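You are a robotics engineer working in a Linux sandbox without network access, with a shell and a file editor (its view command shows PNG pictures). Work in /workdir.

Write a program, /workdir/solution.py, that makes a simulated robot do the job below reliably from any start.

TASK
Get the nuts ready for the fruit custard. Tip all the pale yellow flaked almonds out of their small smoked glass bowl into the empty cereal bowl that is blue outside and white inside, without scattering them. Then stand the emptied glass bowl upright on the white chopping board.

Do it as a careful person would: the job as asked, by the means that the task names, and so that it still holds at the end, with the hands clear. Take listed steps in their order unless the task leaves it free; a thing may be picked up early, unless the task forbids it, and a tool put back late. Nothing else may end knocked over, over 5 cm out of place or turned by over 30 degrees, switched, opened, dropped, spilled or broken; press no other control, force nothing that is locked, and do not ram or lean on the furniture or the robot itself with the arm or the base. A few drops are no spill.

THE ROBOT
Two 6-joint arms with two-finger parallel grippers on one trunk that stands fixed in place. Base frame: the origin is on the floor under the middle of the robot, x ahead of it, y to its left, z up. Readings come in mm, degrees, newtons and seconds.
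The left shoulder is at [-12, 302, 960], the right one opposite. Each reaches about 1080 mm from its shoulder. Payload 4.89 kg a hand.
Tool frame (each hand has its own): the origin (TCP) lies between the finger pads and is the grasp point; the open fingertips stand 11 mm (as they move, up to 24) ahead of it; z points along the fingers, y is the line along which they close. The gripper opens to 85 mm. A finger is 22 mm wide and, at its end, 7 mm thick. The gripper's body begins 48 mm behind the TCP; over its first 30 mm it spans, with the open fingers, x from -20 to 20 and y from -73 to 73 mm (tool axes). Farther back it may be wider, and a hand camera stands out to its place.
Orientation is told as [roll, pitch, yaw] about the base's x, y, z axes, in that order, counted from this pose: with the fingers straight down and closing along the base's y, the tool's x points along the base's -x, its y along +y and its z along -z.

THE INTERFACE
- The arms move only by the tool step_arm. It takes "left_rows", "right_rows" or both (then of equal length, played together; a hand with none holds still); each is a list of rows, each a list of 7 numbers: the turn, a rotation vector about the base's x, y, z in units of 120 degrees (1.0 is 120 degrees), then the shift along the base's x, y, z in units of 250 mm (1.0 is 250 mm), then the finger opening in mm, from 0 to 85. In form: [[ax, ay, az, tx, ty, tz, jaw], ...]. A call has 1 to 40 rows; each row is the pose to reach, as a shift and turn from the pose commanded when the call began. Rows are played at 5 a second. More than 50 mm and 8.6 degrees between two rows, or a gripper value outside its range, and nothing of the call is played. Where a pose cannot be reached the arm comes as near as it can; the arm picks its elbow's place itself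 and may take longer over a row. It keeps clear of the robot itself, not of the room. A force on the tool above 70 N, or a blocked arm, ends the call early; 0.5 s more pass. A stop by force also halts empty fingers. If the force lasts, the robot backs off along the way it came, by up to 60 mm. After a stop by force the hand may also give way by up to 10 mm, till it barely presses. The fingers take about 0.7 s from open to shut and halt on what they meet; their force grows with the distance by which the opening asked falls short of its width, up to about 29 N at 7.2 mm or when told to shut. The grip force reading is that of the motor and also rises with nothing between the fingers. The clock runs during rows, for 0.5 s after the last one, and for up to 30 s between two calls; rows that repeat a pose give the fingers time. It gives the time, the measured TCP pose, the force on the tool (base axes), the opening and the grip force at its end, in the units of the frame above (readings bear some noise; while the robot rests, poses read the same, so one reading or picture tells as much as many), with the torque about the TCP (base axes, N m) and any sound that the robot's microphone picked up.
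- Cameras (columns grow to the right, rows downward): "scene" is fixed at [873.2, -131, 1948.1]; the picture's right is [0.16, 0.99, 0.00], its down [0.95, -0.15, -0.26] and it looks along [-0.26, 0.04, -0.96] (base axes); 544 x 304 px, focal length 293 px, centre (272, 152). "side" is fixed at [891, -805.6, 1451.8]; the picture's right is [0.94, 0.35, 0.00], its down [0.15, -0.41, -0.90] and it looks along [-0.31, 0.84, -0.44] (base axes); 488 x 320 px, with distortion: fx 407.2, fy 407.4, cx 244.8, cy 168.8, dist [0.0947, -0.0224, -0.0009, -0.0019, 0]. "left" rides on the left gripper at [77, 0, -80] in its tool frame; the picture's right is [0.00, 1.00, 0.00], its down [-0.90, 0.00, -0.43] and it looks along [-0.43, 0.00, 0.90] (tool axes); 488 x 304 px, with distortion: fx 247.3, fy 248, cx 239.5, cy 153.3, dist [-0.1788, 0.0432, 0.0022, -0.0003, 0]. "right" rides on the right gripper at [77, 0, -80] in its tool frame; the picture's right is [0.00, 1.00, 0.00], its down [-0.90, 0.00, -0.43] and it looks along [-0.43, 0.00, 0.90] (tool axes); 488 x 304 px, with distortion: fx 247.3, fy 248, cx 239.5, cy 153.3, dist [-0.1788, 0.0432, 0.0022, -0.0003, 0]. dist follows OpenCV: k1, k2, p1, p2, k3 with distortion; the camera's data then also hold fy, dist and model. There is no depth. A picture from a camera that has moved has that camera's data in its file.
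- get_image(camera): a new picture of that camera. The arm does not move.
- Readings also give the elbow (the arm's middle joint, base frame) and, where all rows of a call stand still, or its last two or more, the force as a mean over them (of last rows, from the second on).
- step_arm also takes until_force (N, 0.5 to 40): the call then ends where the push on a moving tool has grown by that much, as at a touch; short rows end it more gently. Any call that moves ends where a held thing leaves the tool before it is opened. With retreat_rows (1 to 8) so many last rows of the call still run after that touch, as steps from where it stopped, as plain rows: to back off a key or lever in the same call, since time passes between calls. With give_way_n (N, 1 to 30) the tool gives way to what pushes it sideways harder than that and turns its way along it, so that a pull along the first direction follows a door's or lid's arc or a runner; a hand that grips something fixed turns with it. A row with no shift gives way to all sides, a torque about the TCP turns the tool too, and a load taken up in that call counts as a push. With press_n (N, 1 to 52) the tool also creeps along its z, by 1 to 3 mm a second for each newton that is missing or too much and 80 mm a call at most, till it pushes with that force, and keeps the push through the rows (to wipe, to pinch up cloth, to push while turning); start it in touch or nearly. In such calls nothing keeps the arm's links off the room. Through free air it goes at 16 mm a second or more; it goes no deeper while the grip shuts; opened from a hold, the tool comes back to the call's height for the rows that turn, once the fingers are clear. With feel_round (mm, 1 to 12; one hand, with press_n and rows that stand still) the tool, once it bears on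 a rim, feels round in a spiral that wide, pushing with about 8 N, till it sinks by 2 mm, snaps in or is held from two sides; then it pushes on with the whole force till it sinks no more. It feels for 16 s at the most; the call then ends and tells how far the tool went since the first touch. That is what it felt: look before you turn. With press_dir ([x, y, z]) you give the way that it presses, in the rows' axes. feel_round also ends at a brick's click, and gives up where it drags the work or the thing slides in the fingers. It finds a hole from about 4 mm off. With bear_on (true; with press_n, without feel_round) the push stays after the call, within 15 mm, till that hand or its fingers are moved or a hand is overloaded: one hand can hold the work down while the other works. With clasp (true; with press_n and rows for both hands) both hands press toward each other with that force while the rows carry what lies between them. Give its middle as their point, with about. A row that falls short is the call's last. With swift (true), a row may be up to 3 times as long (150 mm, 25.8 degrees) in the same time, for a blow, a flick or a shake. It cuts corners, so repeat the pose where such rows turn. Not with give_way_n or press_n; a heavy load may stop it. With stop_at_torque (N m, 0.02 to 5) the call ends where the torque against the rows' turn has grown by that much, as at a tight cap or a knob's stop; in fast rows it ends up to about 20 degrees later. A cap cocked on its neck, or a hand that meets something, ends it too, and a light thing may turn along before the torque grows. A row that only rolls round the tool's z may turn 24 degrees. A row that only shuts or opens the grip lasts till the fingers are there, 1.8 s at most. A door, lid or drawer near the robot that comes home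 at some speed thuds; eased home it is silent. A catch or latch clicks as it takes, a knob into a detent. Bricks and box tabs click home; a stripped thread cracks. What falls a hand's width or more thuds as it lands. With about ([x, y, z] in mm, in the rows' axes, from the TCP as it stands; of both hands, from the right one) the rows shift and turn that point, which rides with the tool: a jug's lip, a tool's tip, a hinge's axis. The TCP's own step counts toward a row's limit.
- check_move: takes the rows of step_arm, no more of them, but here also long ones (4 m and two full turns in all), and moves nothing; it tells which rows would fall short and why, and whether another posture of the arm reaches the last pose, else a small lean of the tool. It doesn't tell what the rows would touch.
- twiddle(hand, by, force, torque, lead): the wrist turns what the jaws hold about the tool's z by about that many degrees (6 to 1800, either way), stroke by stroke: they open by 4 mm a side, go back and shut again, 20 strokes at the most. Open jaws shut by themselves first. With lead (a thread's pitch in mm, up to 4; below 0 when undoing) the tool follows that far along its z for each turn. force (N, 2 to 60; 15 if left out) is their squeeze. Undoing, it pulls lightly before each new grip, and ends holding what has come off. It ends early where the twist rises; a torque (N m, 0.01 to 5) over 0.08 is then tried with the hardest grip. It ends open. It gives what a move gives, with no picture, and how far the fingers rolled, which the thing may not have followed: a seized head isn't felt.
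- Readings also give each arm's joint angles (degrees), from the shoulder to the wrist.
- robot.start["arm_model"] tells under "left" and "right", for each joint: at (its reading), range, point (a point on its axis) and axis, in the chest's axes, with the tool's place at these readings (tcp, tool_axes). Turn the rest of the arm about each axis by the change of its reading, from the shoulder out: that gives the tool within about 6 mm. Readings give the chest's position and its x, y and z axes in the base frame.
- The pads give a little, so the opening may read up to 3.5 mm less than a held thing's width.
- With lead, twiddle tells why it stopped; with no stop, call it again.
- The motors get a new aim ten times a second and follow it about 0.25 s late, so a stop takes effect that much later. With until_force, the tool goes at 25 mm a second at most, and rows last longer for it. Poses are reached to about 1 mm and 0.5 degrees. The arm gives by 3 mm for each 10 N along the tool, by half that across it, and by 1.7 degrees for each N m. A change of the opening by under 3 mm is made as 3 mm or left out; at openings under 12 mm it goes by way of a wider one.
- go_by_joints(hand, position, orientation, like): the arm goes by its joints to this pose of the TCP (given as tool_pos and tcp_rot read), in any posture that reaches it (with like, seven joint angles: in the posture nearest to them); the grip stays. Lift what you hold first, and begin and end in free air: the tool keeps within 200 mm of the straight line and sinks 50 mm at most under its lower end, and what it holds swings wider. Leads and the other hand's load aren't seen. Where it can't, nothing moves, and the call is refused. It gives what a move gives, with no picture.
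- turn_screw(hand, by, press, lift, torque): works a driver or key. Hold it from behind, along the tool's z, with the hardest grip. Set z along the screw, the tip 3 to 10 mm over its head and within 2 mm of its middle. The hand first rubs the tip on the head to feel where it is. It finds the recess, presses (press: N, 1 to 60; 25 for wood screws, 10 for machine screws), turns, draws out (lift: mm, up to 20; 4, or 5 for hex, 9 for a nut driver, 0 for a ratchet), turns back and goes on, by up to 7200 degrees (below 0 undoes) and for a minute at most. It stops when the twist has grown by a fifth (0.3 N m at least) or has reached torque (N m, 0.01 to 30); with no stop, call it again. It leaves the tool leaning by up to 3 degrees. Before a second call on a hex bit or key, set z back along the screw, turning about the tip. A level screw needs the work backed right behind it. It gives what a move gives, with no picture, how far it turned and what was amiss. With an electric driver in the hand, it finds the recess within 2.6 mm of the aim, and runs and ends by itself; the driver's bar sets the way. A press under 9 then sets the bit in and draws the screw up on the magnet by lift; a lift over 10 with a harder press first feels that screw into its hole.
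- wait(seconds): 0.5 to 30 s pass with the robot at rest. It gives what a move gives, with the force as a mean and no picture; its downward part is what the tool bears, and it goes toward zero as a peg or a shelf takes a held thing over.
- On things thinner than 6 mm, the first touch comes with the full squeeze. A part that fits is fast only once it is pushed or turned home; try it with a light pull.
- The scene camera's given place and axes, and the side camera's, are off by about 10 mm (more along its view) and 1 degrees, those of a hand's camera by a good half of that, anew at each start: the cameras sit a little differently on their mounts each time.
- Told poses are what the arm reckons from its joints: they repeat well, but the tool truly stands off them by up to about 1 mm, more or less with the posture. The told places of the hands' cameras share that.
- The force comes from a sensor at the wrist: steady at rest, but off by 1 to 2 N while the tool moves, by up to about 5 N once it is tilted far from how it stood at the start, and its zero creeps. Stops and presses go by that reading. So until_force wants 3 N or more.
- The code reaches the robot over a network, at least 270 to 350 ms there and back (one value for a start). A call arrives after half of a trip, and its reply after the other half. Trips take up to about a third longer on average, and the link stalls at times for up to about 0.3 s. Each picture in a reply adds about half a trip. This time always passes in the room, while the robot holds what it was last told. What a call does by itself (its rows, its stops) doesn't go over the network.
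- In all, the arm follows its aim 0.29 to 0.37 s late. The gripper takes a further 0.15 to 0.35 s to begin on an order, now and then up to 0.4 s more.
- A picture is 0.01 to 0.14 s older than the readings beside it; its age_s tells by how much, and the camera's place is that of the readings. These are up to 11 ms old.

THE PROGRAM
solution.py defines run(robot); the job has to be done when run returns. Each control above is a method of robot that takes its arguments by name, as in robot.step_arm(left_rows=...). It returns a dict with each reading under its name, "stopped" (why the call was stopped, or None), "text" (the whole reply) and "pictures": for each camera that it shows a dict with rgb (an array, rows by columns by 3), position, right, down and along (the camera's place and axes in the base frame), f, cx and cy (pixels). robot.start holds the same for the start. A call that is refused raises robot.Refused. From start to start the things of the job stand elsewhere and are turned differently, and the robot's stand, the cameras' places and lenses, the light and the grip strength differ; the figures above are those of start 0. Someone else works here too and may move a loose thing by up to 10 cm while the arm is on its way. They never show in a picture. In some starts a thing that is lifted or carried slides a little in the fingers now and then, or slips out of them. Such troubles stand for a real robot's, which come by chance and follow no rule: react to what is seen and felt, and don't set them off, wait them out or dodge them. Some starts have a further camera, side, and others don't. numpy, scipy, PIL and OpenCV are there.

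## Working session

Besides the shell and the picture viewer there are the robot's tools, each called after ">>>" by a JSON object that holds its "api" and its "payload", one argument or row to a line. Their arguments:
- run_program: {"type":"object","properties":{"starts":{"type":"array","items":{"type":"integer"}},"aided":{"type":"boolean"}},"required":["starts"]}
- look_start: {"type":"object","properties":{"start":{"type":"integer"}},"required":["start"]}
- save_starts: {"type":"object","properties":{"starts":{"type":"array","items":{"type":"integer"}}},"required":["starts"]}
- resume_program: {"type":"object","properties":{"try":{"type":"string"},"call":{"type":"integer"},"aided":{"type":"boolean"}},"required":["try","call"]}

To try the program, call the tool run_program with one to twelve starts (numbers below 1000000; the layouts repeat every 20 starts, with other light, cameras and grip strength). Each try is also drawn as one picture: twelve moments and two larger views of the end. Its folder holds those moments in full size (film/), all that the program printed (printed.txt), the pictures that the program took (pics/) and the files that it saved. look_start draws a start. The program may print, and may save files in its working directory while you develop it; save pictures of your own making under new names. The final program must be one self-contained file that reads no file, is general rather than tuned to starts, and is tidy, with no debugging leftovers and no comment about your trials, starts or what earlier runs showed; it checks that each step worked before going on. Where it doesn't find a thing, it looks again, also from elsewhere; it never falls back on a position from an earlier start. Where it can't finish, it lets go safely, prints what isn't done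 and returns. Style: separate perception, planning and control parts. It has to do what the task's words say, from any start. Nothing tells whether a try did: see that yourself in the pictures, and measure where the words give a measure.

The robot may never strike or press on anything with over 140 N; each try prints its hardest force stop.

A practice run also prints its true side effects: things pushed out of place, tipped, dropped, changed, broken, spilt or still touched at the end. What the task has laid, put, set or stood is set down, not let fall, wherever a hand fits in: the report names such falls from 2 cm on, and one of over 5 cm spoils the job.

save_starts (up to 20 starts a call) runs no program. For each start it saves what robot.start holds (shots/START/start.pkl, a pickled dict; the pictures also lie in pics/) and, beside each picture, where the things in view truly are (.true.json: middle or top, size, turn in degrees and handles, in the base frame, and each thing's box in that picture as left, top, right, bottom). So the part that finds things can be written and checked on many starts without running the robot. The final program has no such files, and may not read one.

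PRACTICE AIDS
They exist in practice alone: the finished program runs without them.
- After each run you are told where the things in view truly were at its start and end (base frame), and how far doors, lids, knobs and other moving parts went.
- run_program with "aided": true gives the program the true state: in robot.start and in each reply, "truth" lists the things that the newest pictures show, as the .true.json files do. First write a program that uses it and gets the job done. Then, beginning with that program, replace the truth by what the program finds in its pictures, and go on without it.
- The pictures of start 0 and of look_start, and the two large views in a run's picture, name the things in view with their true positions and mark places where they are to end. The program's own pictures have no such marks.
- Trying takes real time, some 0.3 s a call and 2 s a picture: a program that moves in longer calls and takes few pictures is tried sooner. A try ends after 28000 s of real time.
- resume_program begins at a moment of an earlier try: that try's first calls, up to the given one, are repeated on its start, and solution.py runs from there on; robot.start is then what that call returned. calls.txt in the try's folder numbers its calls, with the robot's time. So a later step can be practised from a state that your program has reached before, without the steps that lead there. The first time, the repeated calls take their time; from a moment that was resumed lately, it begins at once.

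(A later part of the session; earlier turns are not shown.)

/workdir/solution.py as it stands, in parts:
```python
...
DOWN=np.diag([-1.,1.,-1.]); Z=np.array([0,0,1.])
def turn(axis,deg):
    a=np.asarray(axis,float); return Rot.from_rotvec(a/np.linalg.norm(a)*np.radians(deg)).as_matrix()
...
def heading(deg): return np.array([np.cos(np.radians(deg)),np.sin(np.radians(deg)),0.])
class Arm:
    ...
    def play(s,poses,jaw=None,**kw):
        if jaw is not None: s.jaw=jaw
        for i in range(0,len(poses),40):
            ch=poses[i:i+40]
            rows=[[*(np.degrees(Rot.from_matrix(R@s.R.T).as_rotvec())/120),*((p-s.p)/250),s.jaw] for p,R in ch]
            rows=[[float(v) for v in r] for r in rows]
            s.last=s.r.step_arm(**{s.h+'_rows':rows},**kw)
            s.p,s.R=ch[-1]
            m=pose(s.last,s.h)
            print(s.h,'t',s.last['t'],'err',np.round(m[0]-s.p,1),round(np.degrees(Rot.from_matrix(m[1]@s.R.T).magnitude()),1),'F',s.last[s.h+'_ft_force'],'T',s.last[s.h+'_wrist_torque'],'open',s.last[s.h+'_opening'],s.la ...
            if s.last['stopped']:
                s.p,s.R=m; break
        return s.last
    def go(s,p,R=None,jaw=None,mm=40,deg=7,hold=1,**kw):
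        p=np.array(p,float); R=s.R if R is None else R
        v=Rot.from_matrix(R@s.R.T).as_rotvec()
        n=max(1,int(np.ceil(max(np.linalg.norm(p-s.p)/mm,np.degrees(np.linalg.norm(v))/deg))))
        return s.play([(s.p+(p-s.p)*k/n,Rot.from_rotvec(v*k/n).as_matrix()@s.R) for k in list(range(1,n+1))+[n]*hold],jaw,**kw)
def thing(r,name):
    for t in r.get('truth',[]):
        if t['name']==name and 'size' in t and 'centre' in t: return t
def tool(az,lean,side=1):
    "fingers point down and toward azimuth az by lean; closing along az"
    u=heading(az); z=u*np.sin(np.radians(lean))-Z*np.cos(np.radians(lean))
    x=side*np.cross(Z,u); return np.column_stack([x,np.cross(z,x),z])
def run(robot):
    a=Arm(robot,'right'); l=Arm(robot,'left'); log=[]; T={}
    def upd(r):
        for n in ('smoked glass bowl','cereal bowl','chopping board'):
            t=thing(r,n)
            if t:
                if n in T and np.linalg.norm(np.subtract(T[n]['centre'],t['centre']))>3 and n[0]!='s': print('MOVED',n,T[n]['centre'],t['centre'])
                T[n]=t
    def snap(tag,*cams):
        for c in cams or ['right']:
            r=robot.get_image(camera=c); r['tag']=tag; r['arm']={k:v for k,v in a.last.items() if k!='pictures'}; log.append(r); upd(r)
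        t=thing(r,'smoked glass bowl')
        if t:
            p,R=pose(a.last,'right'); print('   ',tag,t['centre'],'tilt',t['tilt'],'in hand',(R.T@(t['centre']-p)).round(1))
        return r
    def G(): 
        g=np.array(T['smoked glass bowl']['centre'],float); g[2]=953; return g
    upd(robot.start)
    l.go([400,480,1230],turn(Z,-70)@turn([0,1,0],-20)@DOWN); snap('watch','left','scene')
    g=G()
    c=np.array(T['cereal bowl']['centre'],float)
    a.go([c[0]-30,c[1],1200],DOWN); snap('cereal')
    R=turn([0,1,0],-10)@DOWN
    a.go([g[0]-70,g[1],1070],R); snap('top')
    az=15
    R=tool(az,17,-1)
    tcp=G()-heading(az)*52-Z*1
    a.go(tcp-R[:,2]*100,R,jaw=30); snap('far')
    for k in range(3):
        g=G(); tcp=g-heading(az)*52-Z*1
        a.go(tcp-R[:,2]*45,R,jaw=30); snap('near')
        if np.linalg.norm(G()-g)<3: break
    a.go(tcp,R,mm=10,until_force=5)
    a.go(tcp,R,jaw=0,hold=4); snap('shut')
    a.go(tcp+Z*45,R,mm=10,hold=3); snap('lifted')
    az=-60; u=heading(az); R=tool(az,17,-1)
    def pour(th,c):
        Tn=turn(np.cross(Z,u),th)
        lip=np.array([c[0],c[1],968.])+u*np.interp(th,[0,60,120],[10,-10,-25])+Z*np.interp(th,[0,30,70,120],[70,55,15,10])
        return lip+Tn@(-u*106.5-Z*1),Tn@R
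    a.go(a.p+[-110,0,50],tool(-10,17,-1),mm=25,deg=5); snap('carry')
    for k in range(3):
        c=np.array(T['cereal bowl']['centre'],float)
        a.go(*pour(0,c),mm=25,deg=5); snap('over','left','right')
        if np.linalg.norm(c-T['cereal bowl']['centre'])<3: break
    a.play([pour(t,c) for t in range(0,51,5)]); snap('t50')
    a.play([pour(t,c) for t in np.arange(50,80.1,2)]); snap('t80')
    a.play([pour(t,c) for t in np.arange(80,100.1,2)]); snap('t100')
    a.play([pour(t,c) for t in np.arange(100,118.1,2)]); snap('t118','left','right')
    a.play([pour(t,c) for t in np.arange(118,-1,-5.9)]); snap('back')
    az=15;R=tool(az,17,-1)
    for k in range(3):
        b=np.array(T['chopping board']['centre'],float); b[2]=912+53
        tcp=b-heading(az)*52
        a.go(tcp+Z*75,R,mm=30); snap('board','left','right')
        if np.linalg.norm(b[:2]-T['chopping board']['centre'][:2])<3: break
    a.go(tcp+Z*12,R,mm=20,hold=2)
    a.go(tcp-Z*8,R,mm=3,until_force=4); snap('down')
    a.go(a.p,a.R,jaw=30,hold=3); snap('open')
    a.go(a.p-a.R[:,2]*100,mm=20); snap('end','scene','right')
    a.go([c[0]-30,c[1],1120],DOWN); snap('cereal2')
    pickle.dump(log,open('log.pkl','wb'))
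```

View /workdir/pics/a.png

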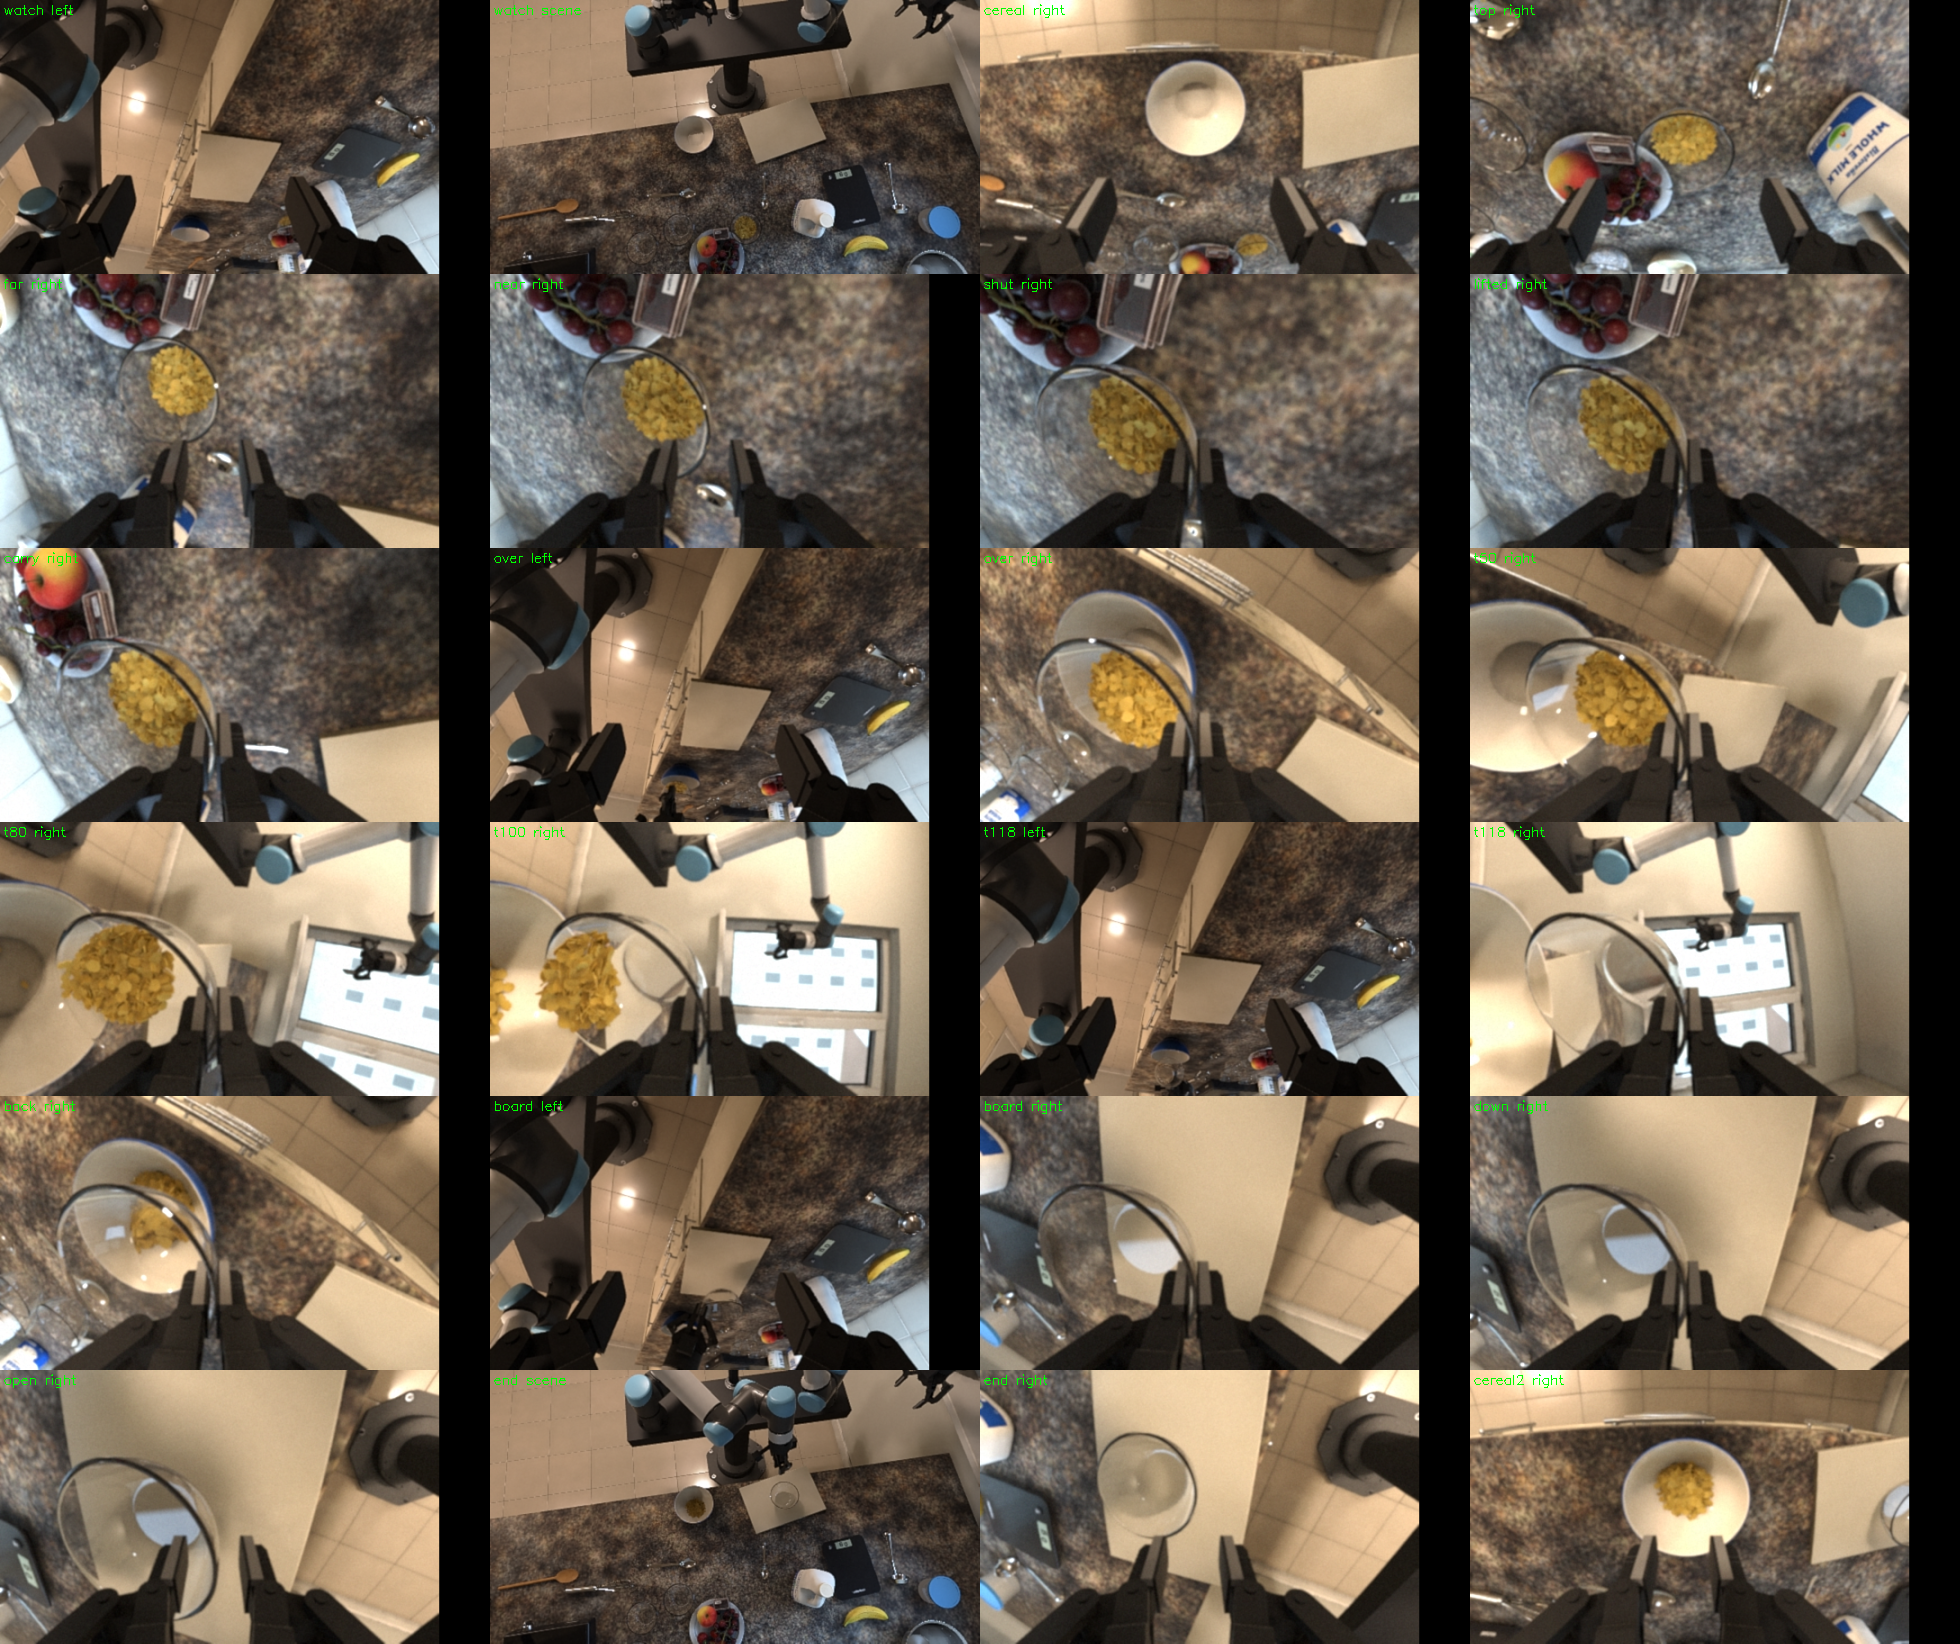

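```bash
cd /workdir; python3 - <<'E'
s=open('solution.py').read()
s=s.replace("l.go([400,480,1230],turn(Z,-70)@turn([0,1,0],-20)@DOWN); snap('watch','left','scene')","l.go([430,470,1250],turn(Z,-65)@turn([0,1,0],-20)@DOWN); snap('watch','scene')")
s=s.replace("a.go([g[0]-70,g[1],1070],R); snap('top')","a.go([g[0]-45,g[1],1060],R); snap('top')")
s=s.replace("a.go(a.p+[-110,0,50],tool(-10,17,-1),mm=25,deg=5); snap('carry')","c=np.array(T['cereal bowl']['centre'],float); a.go([c[0]+120,c[1]+20,1050],tool(0,17,-1),mm=25,deg=5); snap('carry')")
s=s.replace("snap('over','left','right')","snap('over','right')")
s=s.replace("a.play([pour(t,c) for t in range(0,51,5)]); snap('t50')","a.play([pour(t,c) for t in range(0,41,5)]); snap('t40')")
s=s.replace("a.play([pour(t,c) for t in np.arange(50,80.1,2)]); snap('t80')","a.play([pour(t,c) for t in np.arange(40,80.1,2.5)]); snap('t80')")
s=s.replace("a.play([pour(t,c) for t in np.arange(80,100.1,2)]); snap('t100')","a.play([pour(t,c) for t in np.arange(80,100.1,2)])")
s=s.replace("np.arange(100,118.1,2)]); snap('t118','left','right')","np.arange(100,124.1,2)]); snap('t124','right')")
s=s.replace("np.arange(118,-1,-5.9)","np.arange(124,-1,-6.2)")
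s=s.replace("a.go(tcp+Z*75,R,mm=30); snap('board','left','right')","a.go(tcp+Z*120,R,mm=30); snap('board','right')")
s=s.replace("; snap('open')","").replace("snap('end','scene','right')","snap('end','right')")
s=s.replace("a.go([c[0]-30,c[1],1120],DOWN); snap('cereal2')","a.go([c[0]-10,c[1],1150],DOWN,jaw=85); snap('cereal2')")
s=s.replace("            print(s.h,'t'","            if 0: print(s.h,'t'")
s=s.replace("(R.T@(t['centre']-p)).round(1))","(R.T@(t['centre']-p)).round(1),'t',a.last['t'],'Fz',a.last['right_ft_force'][2],'op',a.last['right_opening'],a.last['right_finger_force'],(a.last['stopped'] or '')[:90])")
s=s.replace("print('   ',tag","log_print('   ',tag").replace("def run(robot):","def log_print(*a):\n    print(*a,file=open('log.txt','a'))\ndef run(robot):")
s=s.replace("print('MOVED'","log_print('MOVED'")
s=s.replace("            if s.last['stopped']:\n","            if s.last['stopped']:\n                print(s.last['t'],s.last['stopped'][:100])\n")
open('solution.py','w').write(s)
E
cp solution.py dev/aided1.py
```

```text
(no output)
```

>>> {"api": "run_program", "payload": {
  "starts": [1,2,3,4,5,6,7,8,9,10,11,12],
  "aided": true
}}

```text
start 1: the program ran to its end; ended at 75 s after 38 calls; force stops 0; side effects: none; picture: runs/006_start1/film.png
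truly, at the start (base frame, mm): smoked glass bowl middle [889.0, -158.0, 926.0], turned -90.0 degrees; cereal bowl middle [552.0, -189.0, 934.0], turned -75.0 degrees; chopping board top [545.0, 97.0, 912.0], turned -105.0 degrees; chopping board middle [545.0, 97.0, 906.0], turned -105.0 degrees
truly, at the end (base frame, mm): smoked glass bowl middle [546.0, 98.0, 938.0], turned -90.0 degrees; cereal bowl middle [552.0, -189.0, 934.0], turned -75.0 degrees; chopping board top [545.0, 97.0, 912.0], turned -105.0 degrees; spoon middle [732.0, -415.0, 909.0], turned 85.0 degrees; teaspoon middle [768.0, -65.0, 907.0], turned -10.0 degrees; chopping board middle [545.0, 97.0, 906.0], turned -105.0 degrees; saffron box lid middle [897.0, -249.0, 930.0], turned -92.0 degrees; saffron box middle [896.0, -248.0, 925.0], turned -92.0 degrees; lid middle [888.0, 68.0, 1139.0], turned -24.0 degrees; top counter drawer middle [682.0, -350.0, 771.0], slid to 0.0 (shut 0.0, open 475.0); fluted glass bowl middle [859.0, -393.0, 928.0], turned -90.0 degrees; grape middle [929.0, -212.0, 927.0], turned -90.0 degrees
truly, parts that move: top counter drawer slides from 0 (shut) to 475 (open) mm: 0 at the start, 0 to 0 on the way, 0 at the end; kitchen scale tare button slides from 0 (shut) to 2 (open) mm: -0 at the start, -0 to -0 on the way, -0 at the end
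63.9 stopped in row 7 (right hand): the force on the tool changed by as much as was asked; the commanded

start 2: the program ran to its end; ended at 74 s after 38 calls; force stops 0; side effects: none; picture: runs/006_start2/film.png
truly, at the start (base frame, mm): smoked glass bowl middle [839.0, -109.0, 926.0], turned -90.0 degrees; cereal bowl middle [457.0, -213.0, 934.0], turned 160.0 degrees; chopping board top [499.0, 96.0, 912.0], turned 78.0 degrees; chopping board middle [499.0, 96.0, 906.0], turned 78.0 degrees; lid middle [838.0, 118.0, 1139.0], turned -24.0 degrees; kitchen scale tare button middle [708.0, 239.0, 919.0], slid to -0.0 (shut 0.0, open 2.0); milk bottle middle [838.0, 118.0, 1021.0], turned -24.0 degrees; teaspoon middle [718.0, -15.0, 907.0], turned -10.0 degrees
truly, at the end (base frame, mm): smoked glass bowl middle [503.0, 98.0, 938.0], turned -94.0 degrees; cereal bowl middle [457.0, -213.0, 934.0], turned 160.0 degrees; chopping board top [499.0, 96.0, 912.0], turned 78.0 degrees; spoon middle [682.0, -365.0, 909.0], turned 85.0 degrees; chopping board middle [499.0, 96.0, 906.0], turned 78.0 degrees; teaspoon middle [718.0, -15.0, 907.0], turned -10.0 degrees; top counter drawer middle [632.0, -300.0, 771.0], slid to 0.0 (shut 0.0, open 475.0); fluted glass bowl middle [809.0, -344.0, 928.0], turned -90.0 degrees
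truly, parts that move: kitchen scale tare button slides from 0 (shut) to 2 (open) mm: -0 at the start, -0 to -0 on the way, -0 at the end; top counter drawer slides from 0 (shut) to 475 (open) mm: 0 at the start, 0 to 0 on the way, 0 at the end
63.5 stopped in row 3 (right hand): the force on the tool changed by as much as was asked; the commanded

start 3: the program ran to its end; ended at 75 s after 38 calls; force stops 0; side effects: none; picture: runs/006_start3/film.png
truly, at the start (base frame, mm): smoked glass bowl middle [889.0, -109.0, 926.0], turned -90.0 degrees; cereal bowl middle [575.0, -307.0, 934.0], turned 137.0 degrees; chopping board top [540.0, 35.0, 912.0], turned -79.0 degrees; chopping board middle [540.0, 35.0, 906.0], turned -79.0 degrees
truly, at the end (base frame, mm): smoked glass bowl middle [547.0, 37.0, 938.0], turned -94.0 degrees; cereal bowl middle [575.0, -307.0, 934.0], turned 137.0 degrees; chopping board top [540.0, 35.0, 912.0], turned -79.0 degrees; spoon middle [732.0, -365.0, 909.0], turned 85.0 degrees; fluted glass bowl middle [859.0, -344.0, 928.0], turned -90.0 degrees; top counter drawer middle [682.0, -300.0, 771.0], slid to 0.0 (shut 0.0, open 475.0); saffron box lid middle [897.0, -199.0, 930.0], turned -92.0 degrees; saffron box middle [896.0, -198.0, 925.0], turned -92.0 degrees; chopping board middle [540.0, 35.0, 906.0], turned -79.0 degrees; apple middle [930.0, -253.0, 944.0], turned -90.0 degrees; fluted glass bowl middle [900.0, -475.0, 928.0], turned -83.0 degrees; teaspoon middle [768.0, -15.0, 907.0], turned -10.0 degrees; grape middle [925.0, -215.0, 914.0], turned -90.0 degrees; grape middle [935.0, -184.0, 933.0], turned -90.0 degrees; grape middle [929.0, -162.0, 927.0], turned -90.0 degrees
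truly, parts that move: top counter drawer slides from 0 (shut) to 475 (open) mm: 0 at the start, 0 to 0 on the way, 0 at the end; kitchen scale tare button slides from 0 (shut) to 2 (open) mm: -0 at the start, -0 to -0 on the way, -0 at the end
64.4 stopped in row 3 (right hand): the force on the tool changed by as much as was asked; the commanded

start 4: the program ran to its end; ended at 71 s after 38 calls; force stops 0; side effects: none; picture: runs/006_start4/film.png
truly, at the start (base frame, mm): smoked glass bowl middle [889.0, -158.0, 926.0], turned -90.0 degrees; cereal bowl middle [589.0, -342.0, 934.0], turned -6.0 degrees; chopping board top [562.0, 186.0, 912.0], turned -70.0 degrees; spoon middle [732.0, -415.0, 909.0], turned 85.0 degrees; chopping board middle [562.0, 186.0, 906.0], turned -70.0 degrees
truly, at the end (base frame, mm): smoked glass bowl middle [566.0, 186.0, 938.0], turned -95.0 degrees; cereal bowl middle [589.0, -342.0, 934.0], turned -6.0 degrees; chopping board top [562.0, 186.0, 912.0], turned -70.0 degrees; spoon middle [732.0, -415.0, 909.0], turned 85.0 degrees; fluted glass bowl middle [859.0, -393.0, 928.0], turned -90.0 degrees; top counter drawer middle [682.0, -350.0, 771.0], slid to 0.0 (shut 0.0, open 475.0); saffron box lid middle [897.0, -249.0, 930.0], turned -92.0 degrees; saffron box middle [896.0, -248.0, 925.0], turned -92.0 degrees; apple middle [930.0, -302.0, 944.0], turned -90.0 degrees; teaspoon middle [768.0, -65.0, 907.0], turned -10.0 degrees; grape middle [925.0, -265.0, 914.0], turned -90.0 degrees; grape middle [935.0, -234.0, 933.0], turned -90.0 degrees; fluted glass bowl middle [900.0, -525.0, 928.0], turned -83.0 degrees; grape middle [929.0, -212.0, 927.0], turned -90.0 degrees; grape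 middle [959.0, -252.0, 958.0], turned -90.0 degrees; grape middle [962.0, -274.0, 953.0], turned -90.0 degrees
truly, parts that move: top counter drawer slides from 0 (shut) to 475 (open) mm: 0 at the start, 0 to 0 on the way, 0 at the end; kitchen scale tare button slides from 0 (shut) to 2 (open) mm: -0 at the start, -0 to -0 on the way, -0 at the end
60.9 stopped in row 4 (right hand): the force on the tool changed by as much as was asked; the commanded

start 5: the program ran to its end; ended at 72 s after 38 calls; force stops 0; side effects: none; picture: runs/006_start5/film.png
truly, at the start (base frame, mm): smoked glass bowl middle [889.0, -109.0, 926.0], turned -90.0 degrees; cereal bowl middle [545.0, -237.0, 934.0], turned -132.0 degrees; chopping board top [533.0, 242.0, 912.0], turned 100.0 degrees; chopping board middle [533.0, 242.0, 906.0], turned 100.0 degrees; kitchen scale tare button middle [758.0, 239.0, 919.0], slid to -0.0 (shut 0.0, open 2.0); lid middle [888.0, 118.0, 1139.0], turned -24.0 degrees; milk bottle middle [888.0, 118.0, 1021.0], turned -24.0 degrees
truly, at the end (base frame, mm): smoked glass bowl middle [535.0, 243.0, 938.0], turned -90.0 degrees; cereal bowl middle [545.0, -237.0, 934.0], turned -132.0 degrees; chopping board top [533.0, 242.0, 912.0], turned 100.0 degrees; spoon middle [732.0, -365.0, 909.0], turned 85.0 degrees; fluted glass bowl middle [859.0, -344.0, 928.0], turned -90.0 degrees; top counter drawer middle [682.0, -300.0, 771.0], slid to 0.0 (shut 0.0, open 475.0); teaspoon middle [768.0, -15.0, 907.0], turned -10.0 degrees; saffron box lid middle [897.0, -199.0, 930.0], turned -92.0 degrees; chopping board middle [533.0, 242.0, 906.0], turned 100.0 degrees; saffron box middle [896.0, -198.0,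 925.0], turned -92.0 degrees; apple middle [930.0, -253.0, 944.0], turned -90.0 degrees
truly, parts that move: kitchen scale tare button slides from 0 (shut) to 2 (open) mm: -0 at the start, -0 to -0 on the way, -0 at the end; top counter drawer slides from 0 (shut) to 475 (open) mm: 0 at the start, 0 to 0 on the way, 0 at the end
62.0 stopped in row 8 (right hand): the force on the tool changed by as much as was asked; the commanded

start 6: the program ran to its end; ended at 72 s after 38 calls; force stops 0; side effects: none; picture: runs/006_start6/film.png
truly, at the start (base frame, mm): smoked glass bowl middle [839.0, -58.0, 926.0], turned -90.0 degrees; cereal bowl middle [494.0, -102.0, 934.0], turned -167.0 degrees; chopping board top [525.0, 170.0, 912.0], turned -90.0 degrees; chopping board middle [525.0, 170.0, 906.0], turned -90.0 degrees
truly, at the end (base frame, mm): smoked glass bowl middle [528.0, 171.0, 938.0], turned -93.0 degrees; cereal bowl middle [494.0, -102.0, 934.0], turned -167.0 degrees; chopping board top [525.0, 170.0, 912.0], turned -90.0 degrees; spoon middle [682.0, -315.0, 909.0], turned 85.0 degrees; chopping board middle [525.0, 170.0, 906.0], turned -90.0 degrees; teaspoon middle [718.0, 35.0, 907.0], turned -10.0 degrees; saffron box lid middle [847.0, -149.0, 930.0], turned -92.0 degrees; saffron box middle [846.0, -148.0, 925.0], turned -92.0 degrees; top counter drawer middle [632.0, -250.0, 771.0], slid to 0.0 (shut 0.0, open 475.0); fluted glass bowl middle [809.0, -293.0, 928.0], turned -90.0 degrees; lid middle [838.0, 168.0, 1139.0], turned -24.0 degrees
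truly, parts that move: top counter drawer slides from 0 (shut) to 475 (open) mm: 0 at the start, 0 to 0 on the way, 0 at the end; kitchen scale tare button slides from 0 (shut) to 2 (open) mm: -0 at the start, -0 to -0 on the way, -0 at the end
61.7 stopped in row 5 (right hand): the force on the tool changed by as much as was asked; the commanded

start 7: the program ran to its end; ended at 72 s after 38 calls; force stops 0; side effects: none; picture: runs/006_start7/film.png
truly, at the start (base frame, mm): smoked glass bowl middle [889.0, -109.0, 926.0], turned -90.0 degrees; cereal bowl middle [506.0, -146.0, 934.0], turned -81.0 degrees; chopping board top [575.0, 120.0, 912.0], turned -90.0 degrees
truly, at the end (base frame, mm): smoked glass bowl middle [576.0, 121.0, 938.0], turned -91.0 degrees; cereal bowl middle [506.0, -146.0, 934.0], turned -81.0 degrees; chopping board top [575.0, 120.0, 912.0], turned -90.0 degrees; chopping board middle [575.0, 120.0, 906.0], turned -90.0 degrees; spoon middle [732.0, -365.0, 909.0], turned 85.0 degrees; teaspoon middle [768.0, -15.0, 907.0], turned -10.0 degrees; top counter drawer middle [682.0, -300.0, 771.0], slid to 0.0 (shut 0.0, open 475.0)
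truly, parts that move: top counter drawer slides from 0 (shut) to 475 (open) mm: 0 at the start, 0 to 0 on the way, 0 at the end; kitchen scale tare button slides from 0 (shut) to 2 (open) mm: -0 at the start, -0 to -0 on the way, -0 at the end
61.3 stopped in row 7 (right hand): the force on the tool changed by as much as was asked; the commanded

start 8: the program ran to its end; ended at 72 s after 38 calls; force stops 0; side effects: none; picture: runs/006_start8/film.png
truly, at the start (base frame, mm): smoked glass bowl middle [889.0, -109.0, 926.0], turned -90.0 degrees; cereal bowl middle [540.0, -134.0, 934.0], turned -83.0 degrees; chopping board top [537.0, 215.0, 912.0], turned -86.0 degrees; spoon middle [732.0, -365.0, 909.0], turned 85.0 degrees
truly, at the end (base frame, mm): smoked glass bowl middle [539.0, 216.0, 938.0], turned -90.0 degrees; cereal bowl middle [540.0, -134.0, 934.0], turned -83.0 degrees; chopping board top [537.0, 215.0, 912.0], turned -86.0 degrees; teaspoon middle [768.0, -15.0, 907.0], turned -10.0 degrees; spoon middle [732.0, -365.0, 909.0], turned 85.0 degrees; chopping board middle [537.0, 215.0, 906.0], turned -86.0 degrees; saffron box lid middle [897.0, -199.0, 930.0], turned -92.0 degrees; saffron box middle [896.0, -198.0, 925.0], turned -92.0 degrees; lid middle [888.0, 118.0, 1139.0], turned -24.0 degrees; top counter drawer middle [682.0, -300.0, 771.0], slid to 0.0 (shut 0.0, open 475.0); fluted glass bowl middle [859.0, -344.0, 928.0], turned -90.0 degrees
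truly, parts that move: kitchen scale tare button slides from 0 (shut) to 2 (open) mm: -0 at the start, -0 to -0 on the way, -0 at the end; top counter drawer slides from 0 (shut) to 475 (open) mm: 0 at the start, 0 to 0 on the way, 0 at the end
62.2 stopped in row 7 (right hand): the force on the tool changed by as much as was asked; the commanded

start 9: the program ran to its end; ended at 71 s after 38 calls; force stops 0; side effects: none; picture: runs/006_start9/film.png
truly, at the start (base frame, mm): smoked glass bowl middle [939.0, -158.0, 926.0], turned -90.0 degrees; cereal bowl middle [545.0, -138.0, 934.0], turned 178.0 degrees; chopping board top [615.0, 138.0, 912.0], turned -83.0 degrees; chopping board middle [615.0, 138.0, 906.0], turned -83.0 degrees
truly, at the end (base frame, mm): smoked glass bowl middle [619.0, 140.0, 938.0], turned -95.0 degrees; cereal bowl middle [545.0, -138.0, 934.0], turned 178.0 degrees; chopping board top [615.0, 138.0, 912.0], turned -83.0 degrees; chopping board middle [615.0, 138.0, 906.0], turned -83.0 degrees; teaspoon middle [818.0, -65.0, 907.0], turned -10.0 degrees; spoon middle [782.0, -415.0, 909.0], turned 85.0 degrees
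truly, parts that move: kitchen scale tare button slides from 0 (shut) to 2 (open) mm: -0 at the start, -0 to -0 on the way, -0 at the end; top counter drawer slides from 0 (shut) to 475 (open) mm: 0 at the start, 0 to 0 on the way, 0 at the end
60.6 stopped in row 3 (right hand): the force on the tool changed by as much as was asked; the commanded

start 10: the program crashed; ended at 55 s after 28 calls; force stops 0; side effects: almond bowl is still touched; picture: runs/006_start10/film.png
truly, at the start (base frame, mm): smoked glass bowl middle [939.0, -158.0, 926.0], turned -90.0 degrees; cereal bowl middle [641.0, -316.0, 934.0], turned -14.0 degrees; chopping board top [583.0, 223.0, 912.0], turned 79.0 degrees
truly, at the end (base frame, mm): smoked glass bowl middle [620.0, -278.0, 1012.0], turned -164.0 degrees; cereal bowl middle [641.0, -316.0, 934.0], turned -14.0 degrees; chopping board top [583.0, 223.0, 912.0], turned 79.0 degrees; spoon middle [782.0, -415.0, 909.0], turned 85.0 degrees; top counter drawer middle [732.0, -350.0, 771.0], slid to 0.0 (shut 0.0, open 475.0); teaspoon middle [818.0, -65.0, 907.0], turned -10.0 degrees; saffron box lid middle [947.0, -249.0, 930.0], turned -92.0 degrees; fluted glass bowl middle [909.0, -393.0, 928.0], turned -90.0 degrees; saffron box middle [946.0, -248.0, 925.0], turned -92.0 degrees; grape middle [979.0, -212.0, 927.0], turned -90.0 degrees; grape middle [975.0, -265.0, 914.0], turned -90.0 degrees; grape middle [985.0, -234.0, 933.0], turned -90.0 degrees; apple middle [980.0, -302.0, 944.0], turned -90.0 degrees; grape middle [981.0, -231.0, 914.0], turned -90.0 degrees; grape middle [996.0, -201.0, 929.0], turned -90.0 degrees; grape middle [1009.0, -252.0, 958.0], turned -90.0 degrees
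truly, parts that move: top counter drawer slides from 0 (shut) to 475 (open) mm: 0 at the start, 0 to 0 on the way, 0 at the end
Traceback (most recent call last):
  File "solution.py", line 91, in run
    b=np.array(T['chopping board']['centre'],float); b[2]=912+53
               ~^^^^^^^^^^^^^^^^^^
KeyError: 'chopping board'

start 11: the program ran to its end; ended at 74 s after 38 calls; force stops 0; side effects: none; picture: runs/006_start11/film.png
truly, at the start (base frame, mm): smoked glass bowl middle [839.0, -159.0, 926.0], turned -90.0 degrees; cereal bowl middle [505.0, -244.0, 934.0], turned 159.0 degrees; chopping board top [472.0, 232.0, 912.0], turned 93.0 degrees; spoon middle [682.0, -415.0, 909.0], turned 85.0 degrees; chopping board middle [472.0, 232.0, 906.0], turned 93.0 degrees
truly, at the end (base frame, mm): smoked glass bowl middle [474.0, 233.0, 938.0], turned -95.0 degrees; cereal bowl middle [505.0, -244.0, 934.0], turned 159.0 degrees; chopping board top [472.0, 232.0, 912.0], turned 93.0 degrees; spoon middle [682.0, -415.0, 909.0], turned 85.0 degrees; teaspoon middle [718.0, -65.0, 907.0], turned -10.0 degrees; fluted glass bowl middle [809.0, -394.0, 928.0], turned -90.0 degrees; saffron box lid middle [847.0, -249.0, 930.0], turned -92.0 degrees; top counter drawer middle [632.0, -350.0, 771.0], slid to 0.0 (shut 0.0, open 475.0); saffron box middle [846.0, -248.0, 925.0], turned -92.0 degrees; chopping board middle [472.0, 232.0, 906.0], turned 93.0 degrees; apple middle [880.0, -303.0, 944.0], turned -90.0 degrees; grape middle [878.0, -212.0, 927.0], turned -90.0 degrees; grape middle [885.0, -234.0, 933.0], turned -90.0 degrees
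truly, parts that move: top counter drawer slides from 0 (shut) to 475 (open) mm: 0 at the start, 0 to 0 on the way, 0 at the end; kitchen scale tare button slides from 0 (shut) to 2 (open) mm: -0 at the start, -0 to -0 on the way, -0 at the end
63.5 stopped in row 6 (right hand): the force on the tool changed by as much as was asked; the commanded

start 12: the program ran to its end; ended at 78 s after 38 calls; force stops 0; side effects: none; picture: runs/006_start12/film.png
truly, at the start (base frame, mm): smoked glass bowl middle [889.0, -158.0, 926.0], turned -90.0 degrees; cereal bowl middle [585.0, -387.0, 934.0], turned 68.0 degrees; chopping board top [528.0, 82.0, 912.0], turned 96.0 degrees; chopping board middle [528.0, 82.0, 906.0], turned 96.0 degrees
truly, at the end (base frame, mm): smoked glass bowl middle [531.0, 83.0, 938.0], turned -90.0 degrees; cereal bowl middle [585.0, -387.0, 934.0], turned 68.0 degrees; chopping board top [528.0, 82.0, 912.0], turned 96.0 degrees; spoon middle [732.0, -415.0, 909.0], turned 85.0 degrees; fluted glass bowl middle [859.0, -393.0, 928.0], turned -90.0 degrees; top counter drawer middle [682.0, -350.0, 771.0], slid to 0.0 (shut 0.0, open 475.0); saffron box lid middle [897.0, -249.0, 930.0], turned -92.0 degrees; saffron box middle [896.0, -248.0, 925.0], turned -92.0 degrees; fluted glass bowl middle [900.0, -525.0, 928.0], turned -83.0 degrees; apple middle [930.0, -302.0, 944.0], turned -90.0 degrees; grape middle [925.0, -265.0, 914.0], turned -90.0 degrees; whisk middle [775.0, -680.0, 927.0], turned 86.0 degrees; grape middle [935.0, -234.0, 933.0], turned -90.0 degrees; grape middle [962.0, -274.0, 953.0], turned -90.0 degrees
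truly, parts that move: top counter drawer slides from 0 (shut) to 475 (open) mm: 0 at the start, 0 to 0 on the way, 0 at the end; kitchen scale tare button slides from 0 (shut) to 2 (open) mm: -0 at the start, -0 to -0 on the way, -0 at the end
66.5 stopped in row 6 (right hand): the force on the tool changed by as much as was asked; the commanded
```

```bash
cd /workdir; for s in 1 2 3 4 5 6 7 8 9 10 11 12; do echo "== $s: $(grep -c MOVED runs/006_start$s/log.txt)"; grep -E "shut|lifted|carry|over|t40|t80|t124|back|board|down" runs/006_start$s/log.txt | sed -E 's/ +([a-z0-9]+) \[.*\] tilt ([0-9]+) in hand \[(.*)\] t [0-9.]+ Fz ([-0-9.]+) op ([0-9.]+) ([0-9.]+).*/\1 \2 \3 \5/' | awk '{printf "%s:%s(%.0f,%.0f,%.0f)%s ", $1,$2,$3,$4,$5,$6}'; echo; done
```

```text
== 1: 0
shut:0(0,-43,40)4.4 lifted:0(0,-44,40)4.4 carry:0(0,-44,39)4.4 over:0(-1,-44,40)4.4 t40:40(-1,-44,39)4.4 t80:80(-0,-44,38)4.4 t124:124(-1,-44,38)4.4 back:0(-2,-44,39)4.4 board:0(0,-44,40)4.4 down:1(-1,-44,39)4.4 
== 2: 0
shut:0(-0,-44,41)4.8 lifted:0(-0,-43,40)4.8 carry:0(-0,-43,40)4.8 over:1(-1,-43,41)4.4 t40:40(-1,-43,43)4.4 t80:80(-1,-43,41)4.4 t124:123(-2,-44,41)4.1 back:1(-0,-42,53)3.6 board:1(-0,-43,52)3.6 down:1(-1,-44,51)3.6 
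== 3: 0
shut:0(-1,-44,40)4.4 lifted:0(-1,-44,40)4.4 carry:1(-1,-44,49)3.9 over:1(-0,-43,52)3.9 t40:40(0,-43,52)3.9 t80:80(-0,-43,51)3.9 t124:124(0,-43,51)3.9 back:0(0,-43,53)3.6 board:0(0,-43,53)3.6 down:2(-0,-44,56)3.6 
== 4: 0
shut:0(0,-44,40)4.5 lifted:0(-0,-44,40)4.5 carry:0(-0,-43,40)4.5 over:0(-1,-44,39)4.5 t40:40(-0,-45,41)4.5 t80:80(-0,-43,40)4.5 t124:124(-0,-43,40)4.5 back:1(-1,-44,40)4.5 board:1(1,-43,46)4.0 down:0(0,-44,49)3.5 
== 5: 0
shut:0(-1,-44,40)4.3 lifted:0(-1,-44,39)4.3 carry:0(-1,-44,39)4.3 over:0(-1,-44,40)4.3 t40:40(-0,-44,39)4.3 t80:80(-0,-44,39)4.3 t124:124(-1,-44,39)4.3 back:0(-1,-44,40)4.3 board:0(-0,-43,39)4.3 down:0(-1,-43,39)4.3 
== 6: 0
shut:0(-0,-43,40)4.8 lifted:0(-0,-44,40)4.8 carry:0(-1,-43,39)4.8 over:0(-1,-43,45)4.4 t40:40(-0,-43,45)4.4 t80:80(-1,-43,45)4.4 t124:123(-1,-44,44)4.0 back:1(-0,-43,45)4.0 board:1(0,-43,45)4.0 down:1(0,-44,45)4.0 
== 7: 0
shut:0(-0,-44,40)4.5 lifted:0(-1,-44,39)4.5 carry:0(-1,-44,39)4.5 over:0(-1,-44,40)4.5 t40:40(-2,-43,40)4.5 t80:80(-1,-43,40)4.5 t124:124(-0,-43,40)4.5 back:0(-1,-43,39)4.5 board:0(-1,-44,40)4.5 down:1(-1,-44,39)4.5 
== 8: 0
shut:0(-0,-43,40)4.4 lifted:0(-0,-44,39)4.4 carry:0(-1,-44,40)4.4 over:0(-1,-44,40)4.4 t40:40(-1,-43,40)4.4 t80:80(-1,-43,39)4.4 t124:124(-1,-44,39)4.4 back:0(-0,-43,40)4.4 board:0(-0,-44,40)4.4 down:0(-0,-44,39)4.4 
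== 9: 0
shut:1(-2,-43,39)4.8 lifted:1(-3,-44,45)4.5 carry:1(-2,-42,44)4.5 over:1(-2,-43,43)4.5 t40:40(-2,-43,44)4.5 t80:80(-2,-43,44)4.5 t124:124(-2,-45,42)4.5 back:2(-1,-42,47)4.0 board:1(-1,-41,54)3.5 down:1(-1,-43,53)3.5 
== 10: 0
shut:0(1,-44,39)4.8 lifted:0(0,-44,39)4.8 carry:0(-1,-44,39)4.8 over:0(-1,-44,40)4.8 t40:40(-0,-44,39)4.8 t80:80(-1,-44,38)4.8 t124:123(-1,-44,38)4.8 back:0(-0,-44,40)4.8 
== 11: 0
shut:0(-1,-44,39)4.8 lifted:0(-1,-44,39)4.8 carry:0(-1,-44,40)4.8 over:0(-1,-44,39)4.8 t40:40(-1,-43,40)4.8 t80:80(-1,-44,42)4.0 t124:123(-0,-43,40)4.0 back:3(-1,-43,41)4.0 board:1(1,-42,44)4.0 down:0(-0,-44,43)4.0 
== 12: 0
shut:0(0,-43,40)4.4 lifted:0(0,-44,40)4.4 carry:0(0,-44,40)4.4 over:0(-1,-44,39)4.4 t40:40(-0,-44,39)4.4 t80:80(-1,-44,38)4.4 t124:124(-1,-44,38)4.4 back:0(-1,-44,40)4.4 board:0(0,-43,40)4.4 down:0(-0,-44,42)4.4 
```

```bash
cd /workdir; python3 - <<'E'
s=open('dev/aided1.py').read()
s=s.replace("        if t['name']==name and 'size' in t and 'centre' in t: return t","        if t['name']==name and 'size' in t:\n            return dict(t,centre=t['top']) if 'top' in t else t")
s=s.replace("-heading(az)*52-Z*1","-heading(az)*51-Z*5").replace("jaw=30); snap('far')","jaw=24); snap('far')").replace("jaw=30); snap('near')","jaw=24); snap('near')")
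s=s.replace("-u*106.5-Z*1","-u*105.5-Z*5").replace("a.go(tcp-Z*8,R,mm=3,until_force=4)","a.go(tcp-Z*14,R,mm=4,until_force=4)").replace("a.go(tcp+Z*12,R,mm=20,hold=2)","a.go(tcp+Z*18,R,mm=20,hold=2)")
s=s.replace("np.subtract(T[n]['centre'],t['centre']))>3","np.subtract(T[n]['centre'],t['centre'])[:2])>3").replace("print(s.last['t'],s.last['stopped'][:100])","'as much as was asked' in s.last['stopped'] or print(s.last['t'],s.last['stopped'][:200])")
s=s.replace("    pickle.dump(log,open('log.pkl','wb'))","    pickle.dump(log,open('log.pkl','wb')); pickle.dump(robot.start,open('start.pkl','wb'))")
open('solution.py','w').write(s); open('dev/aided2.py','w').write(s)
E
cat > dev/slides.sh <<'E'
for d in "$@"; do echo -n "$(basename $d) $(grep MOVED $d/log.txt | tr '\n' ' '): "; grep -E "shut|lifted|carry|over|t40|t80|t124|back|board|down" $d/log.txt | grep -v MOVED | sed -E 's/ +([a-z0-9]+) \[.*\] tilt ([0-9]+) in hand \[(.*)\] t [0-9.]+ Fz ([-0-9.]+) op ([-0-9.]+) ([0-9.]+).*/\1 \2 \3 \5/' | awk '{printf "%s:%s(%.0f,%.0f)%s ", $1,$2,$3,$5,$6}'; echo; done
E
```

```text
(no output)
```

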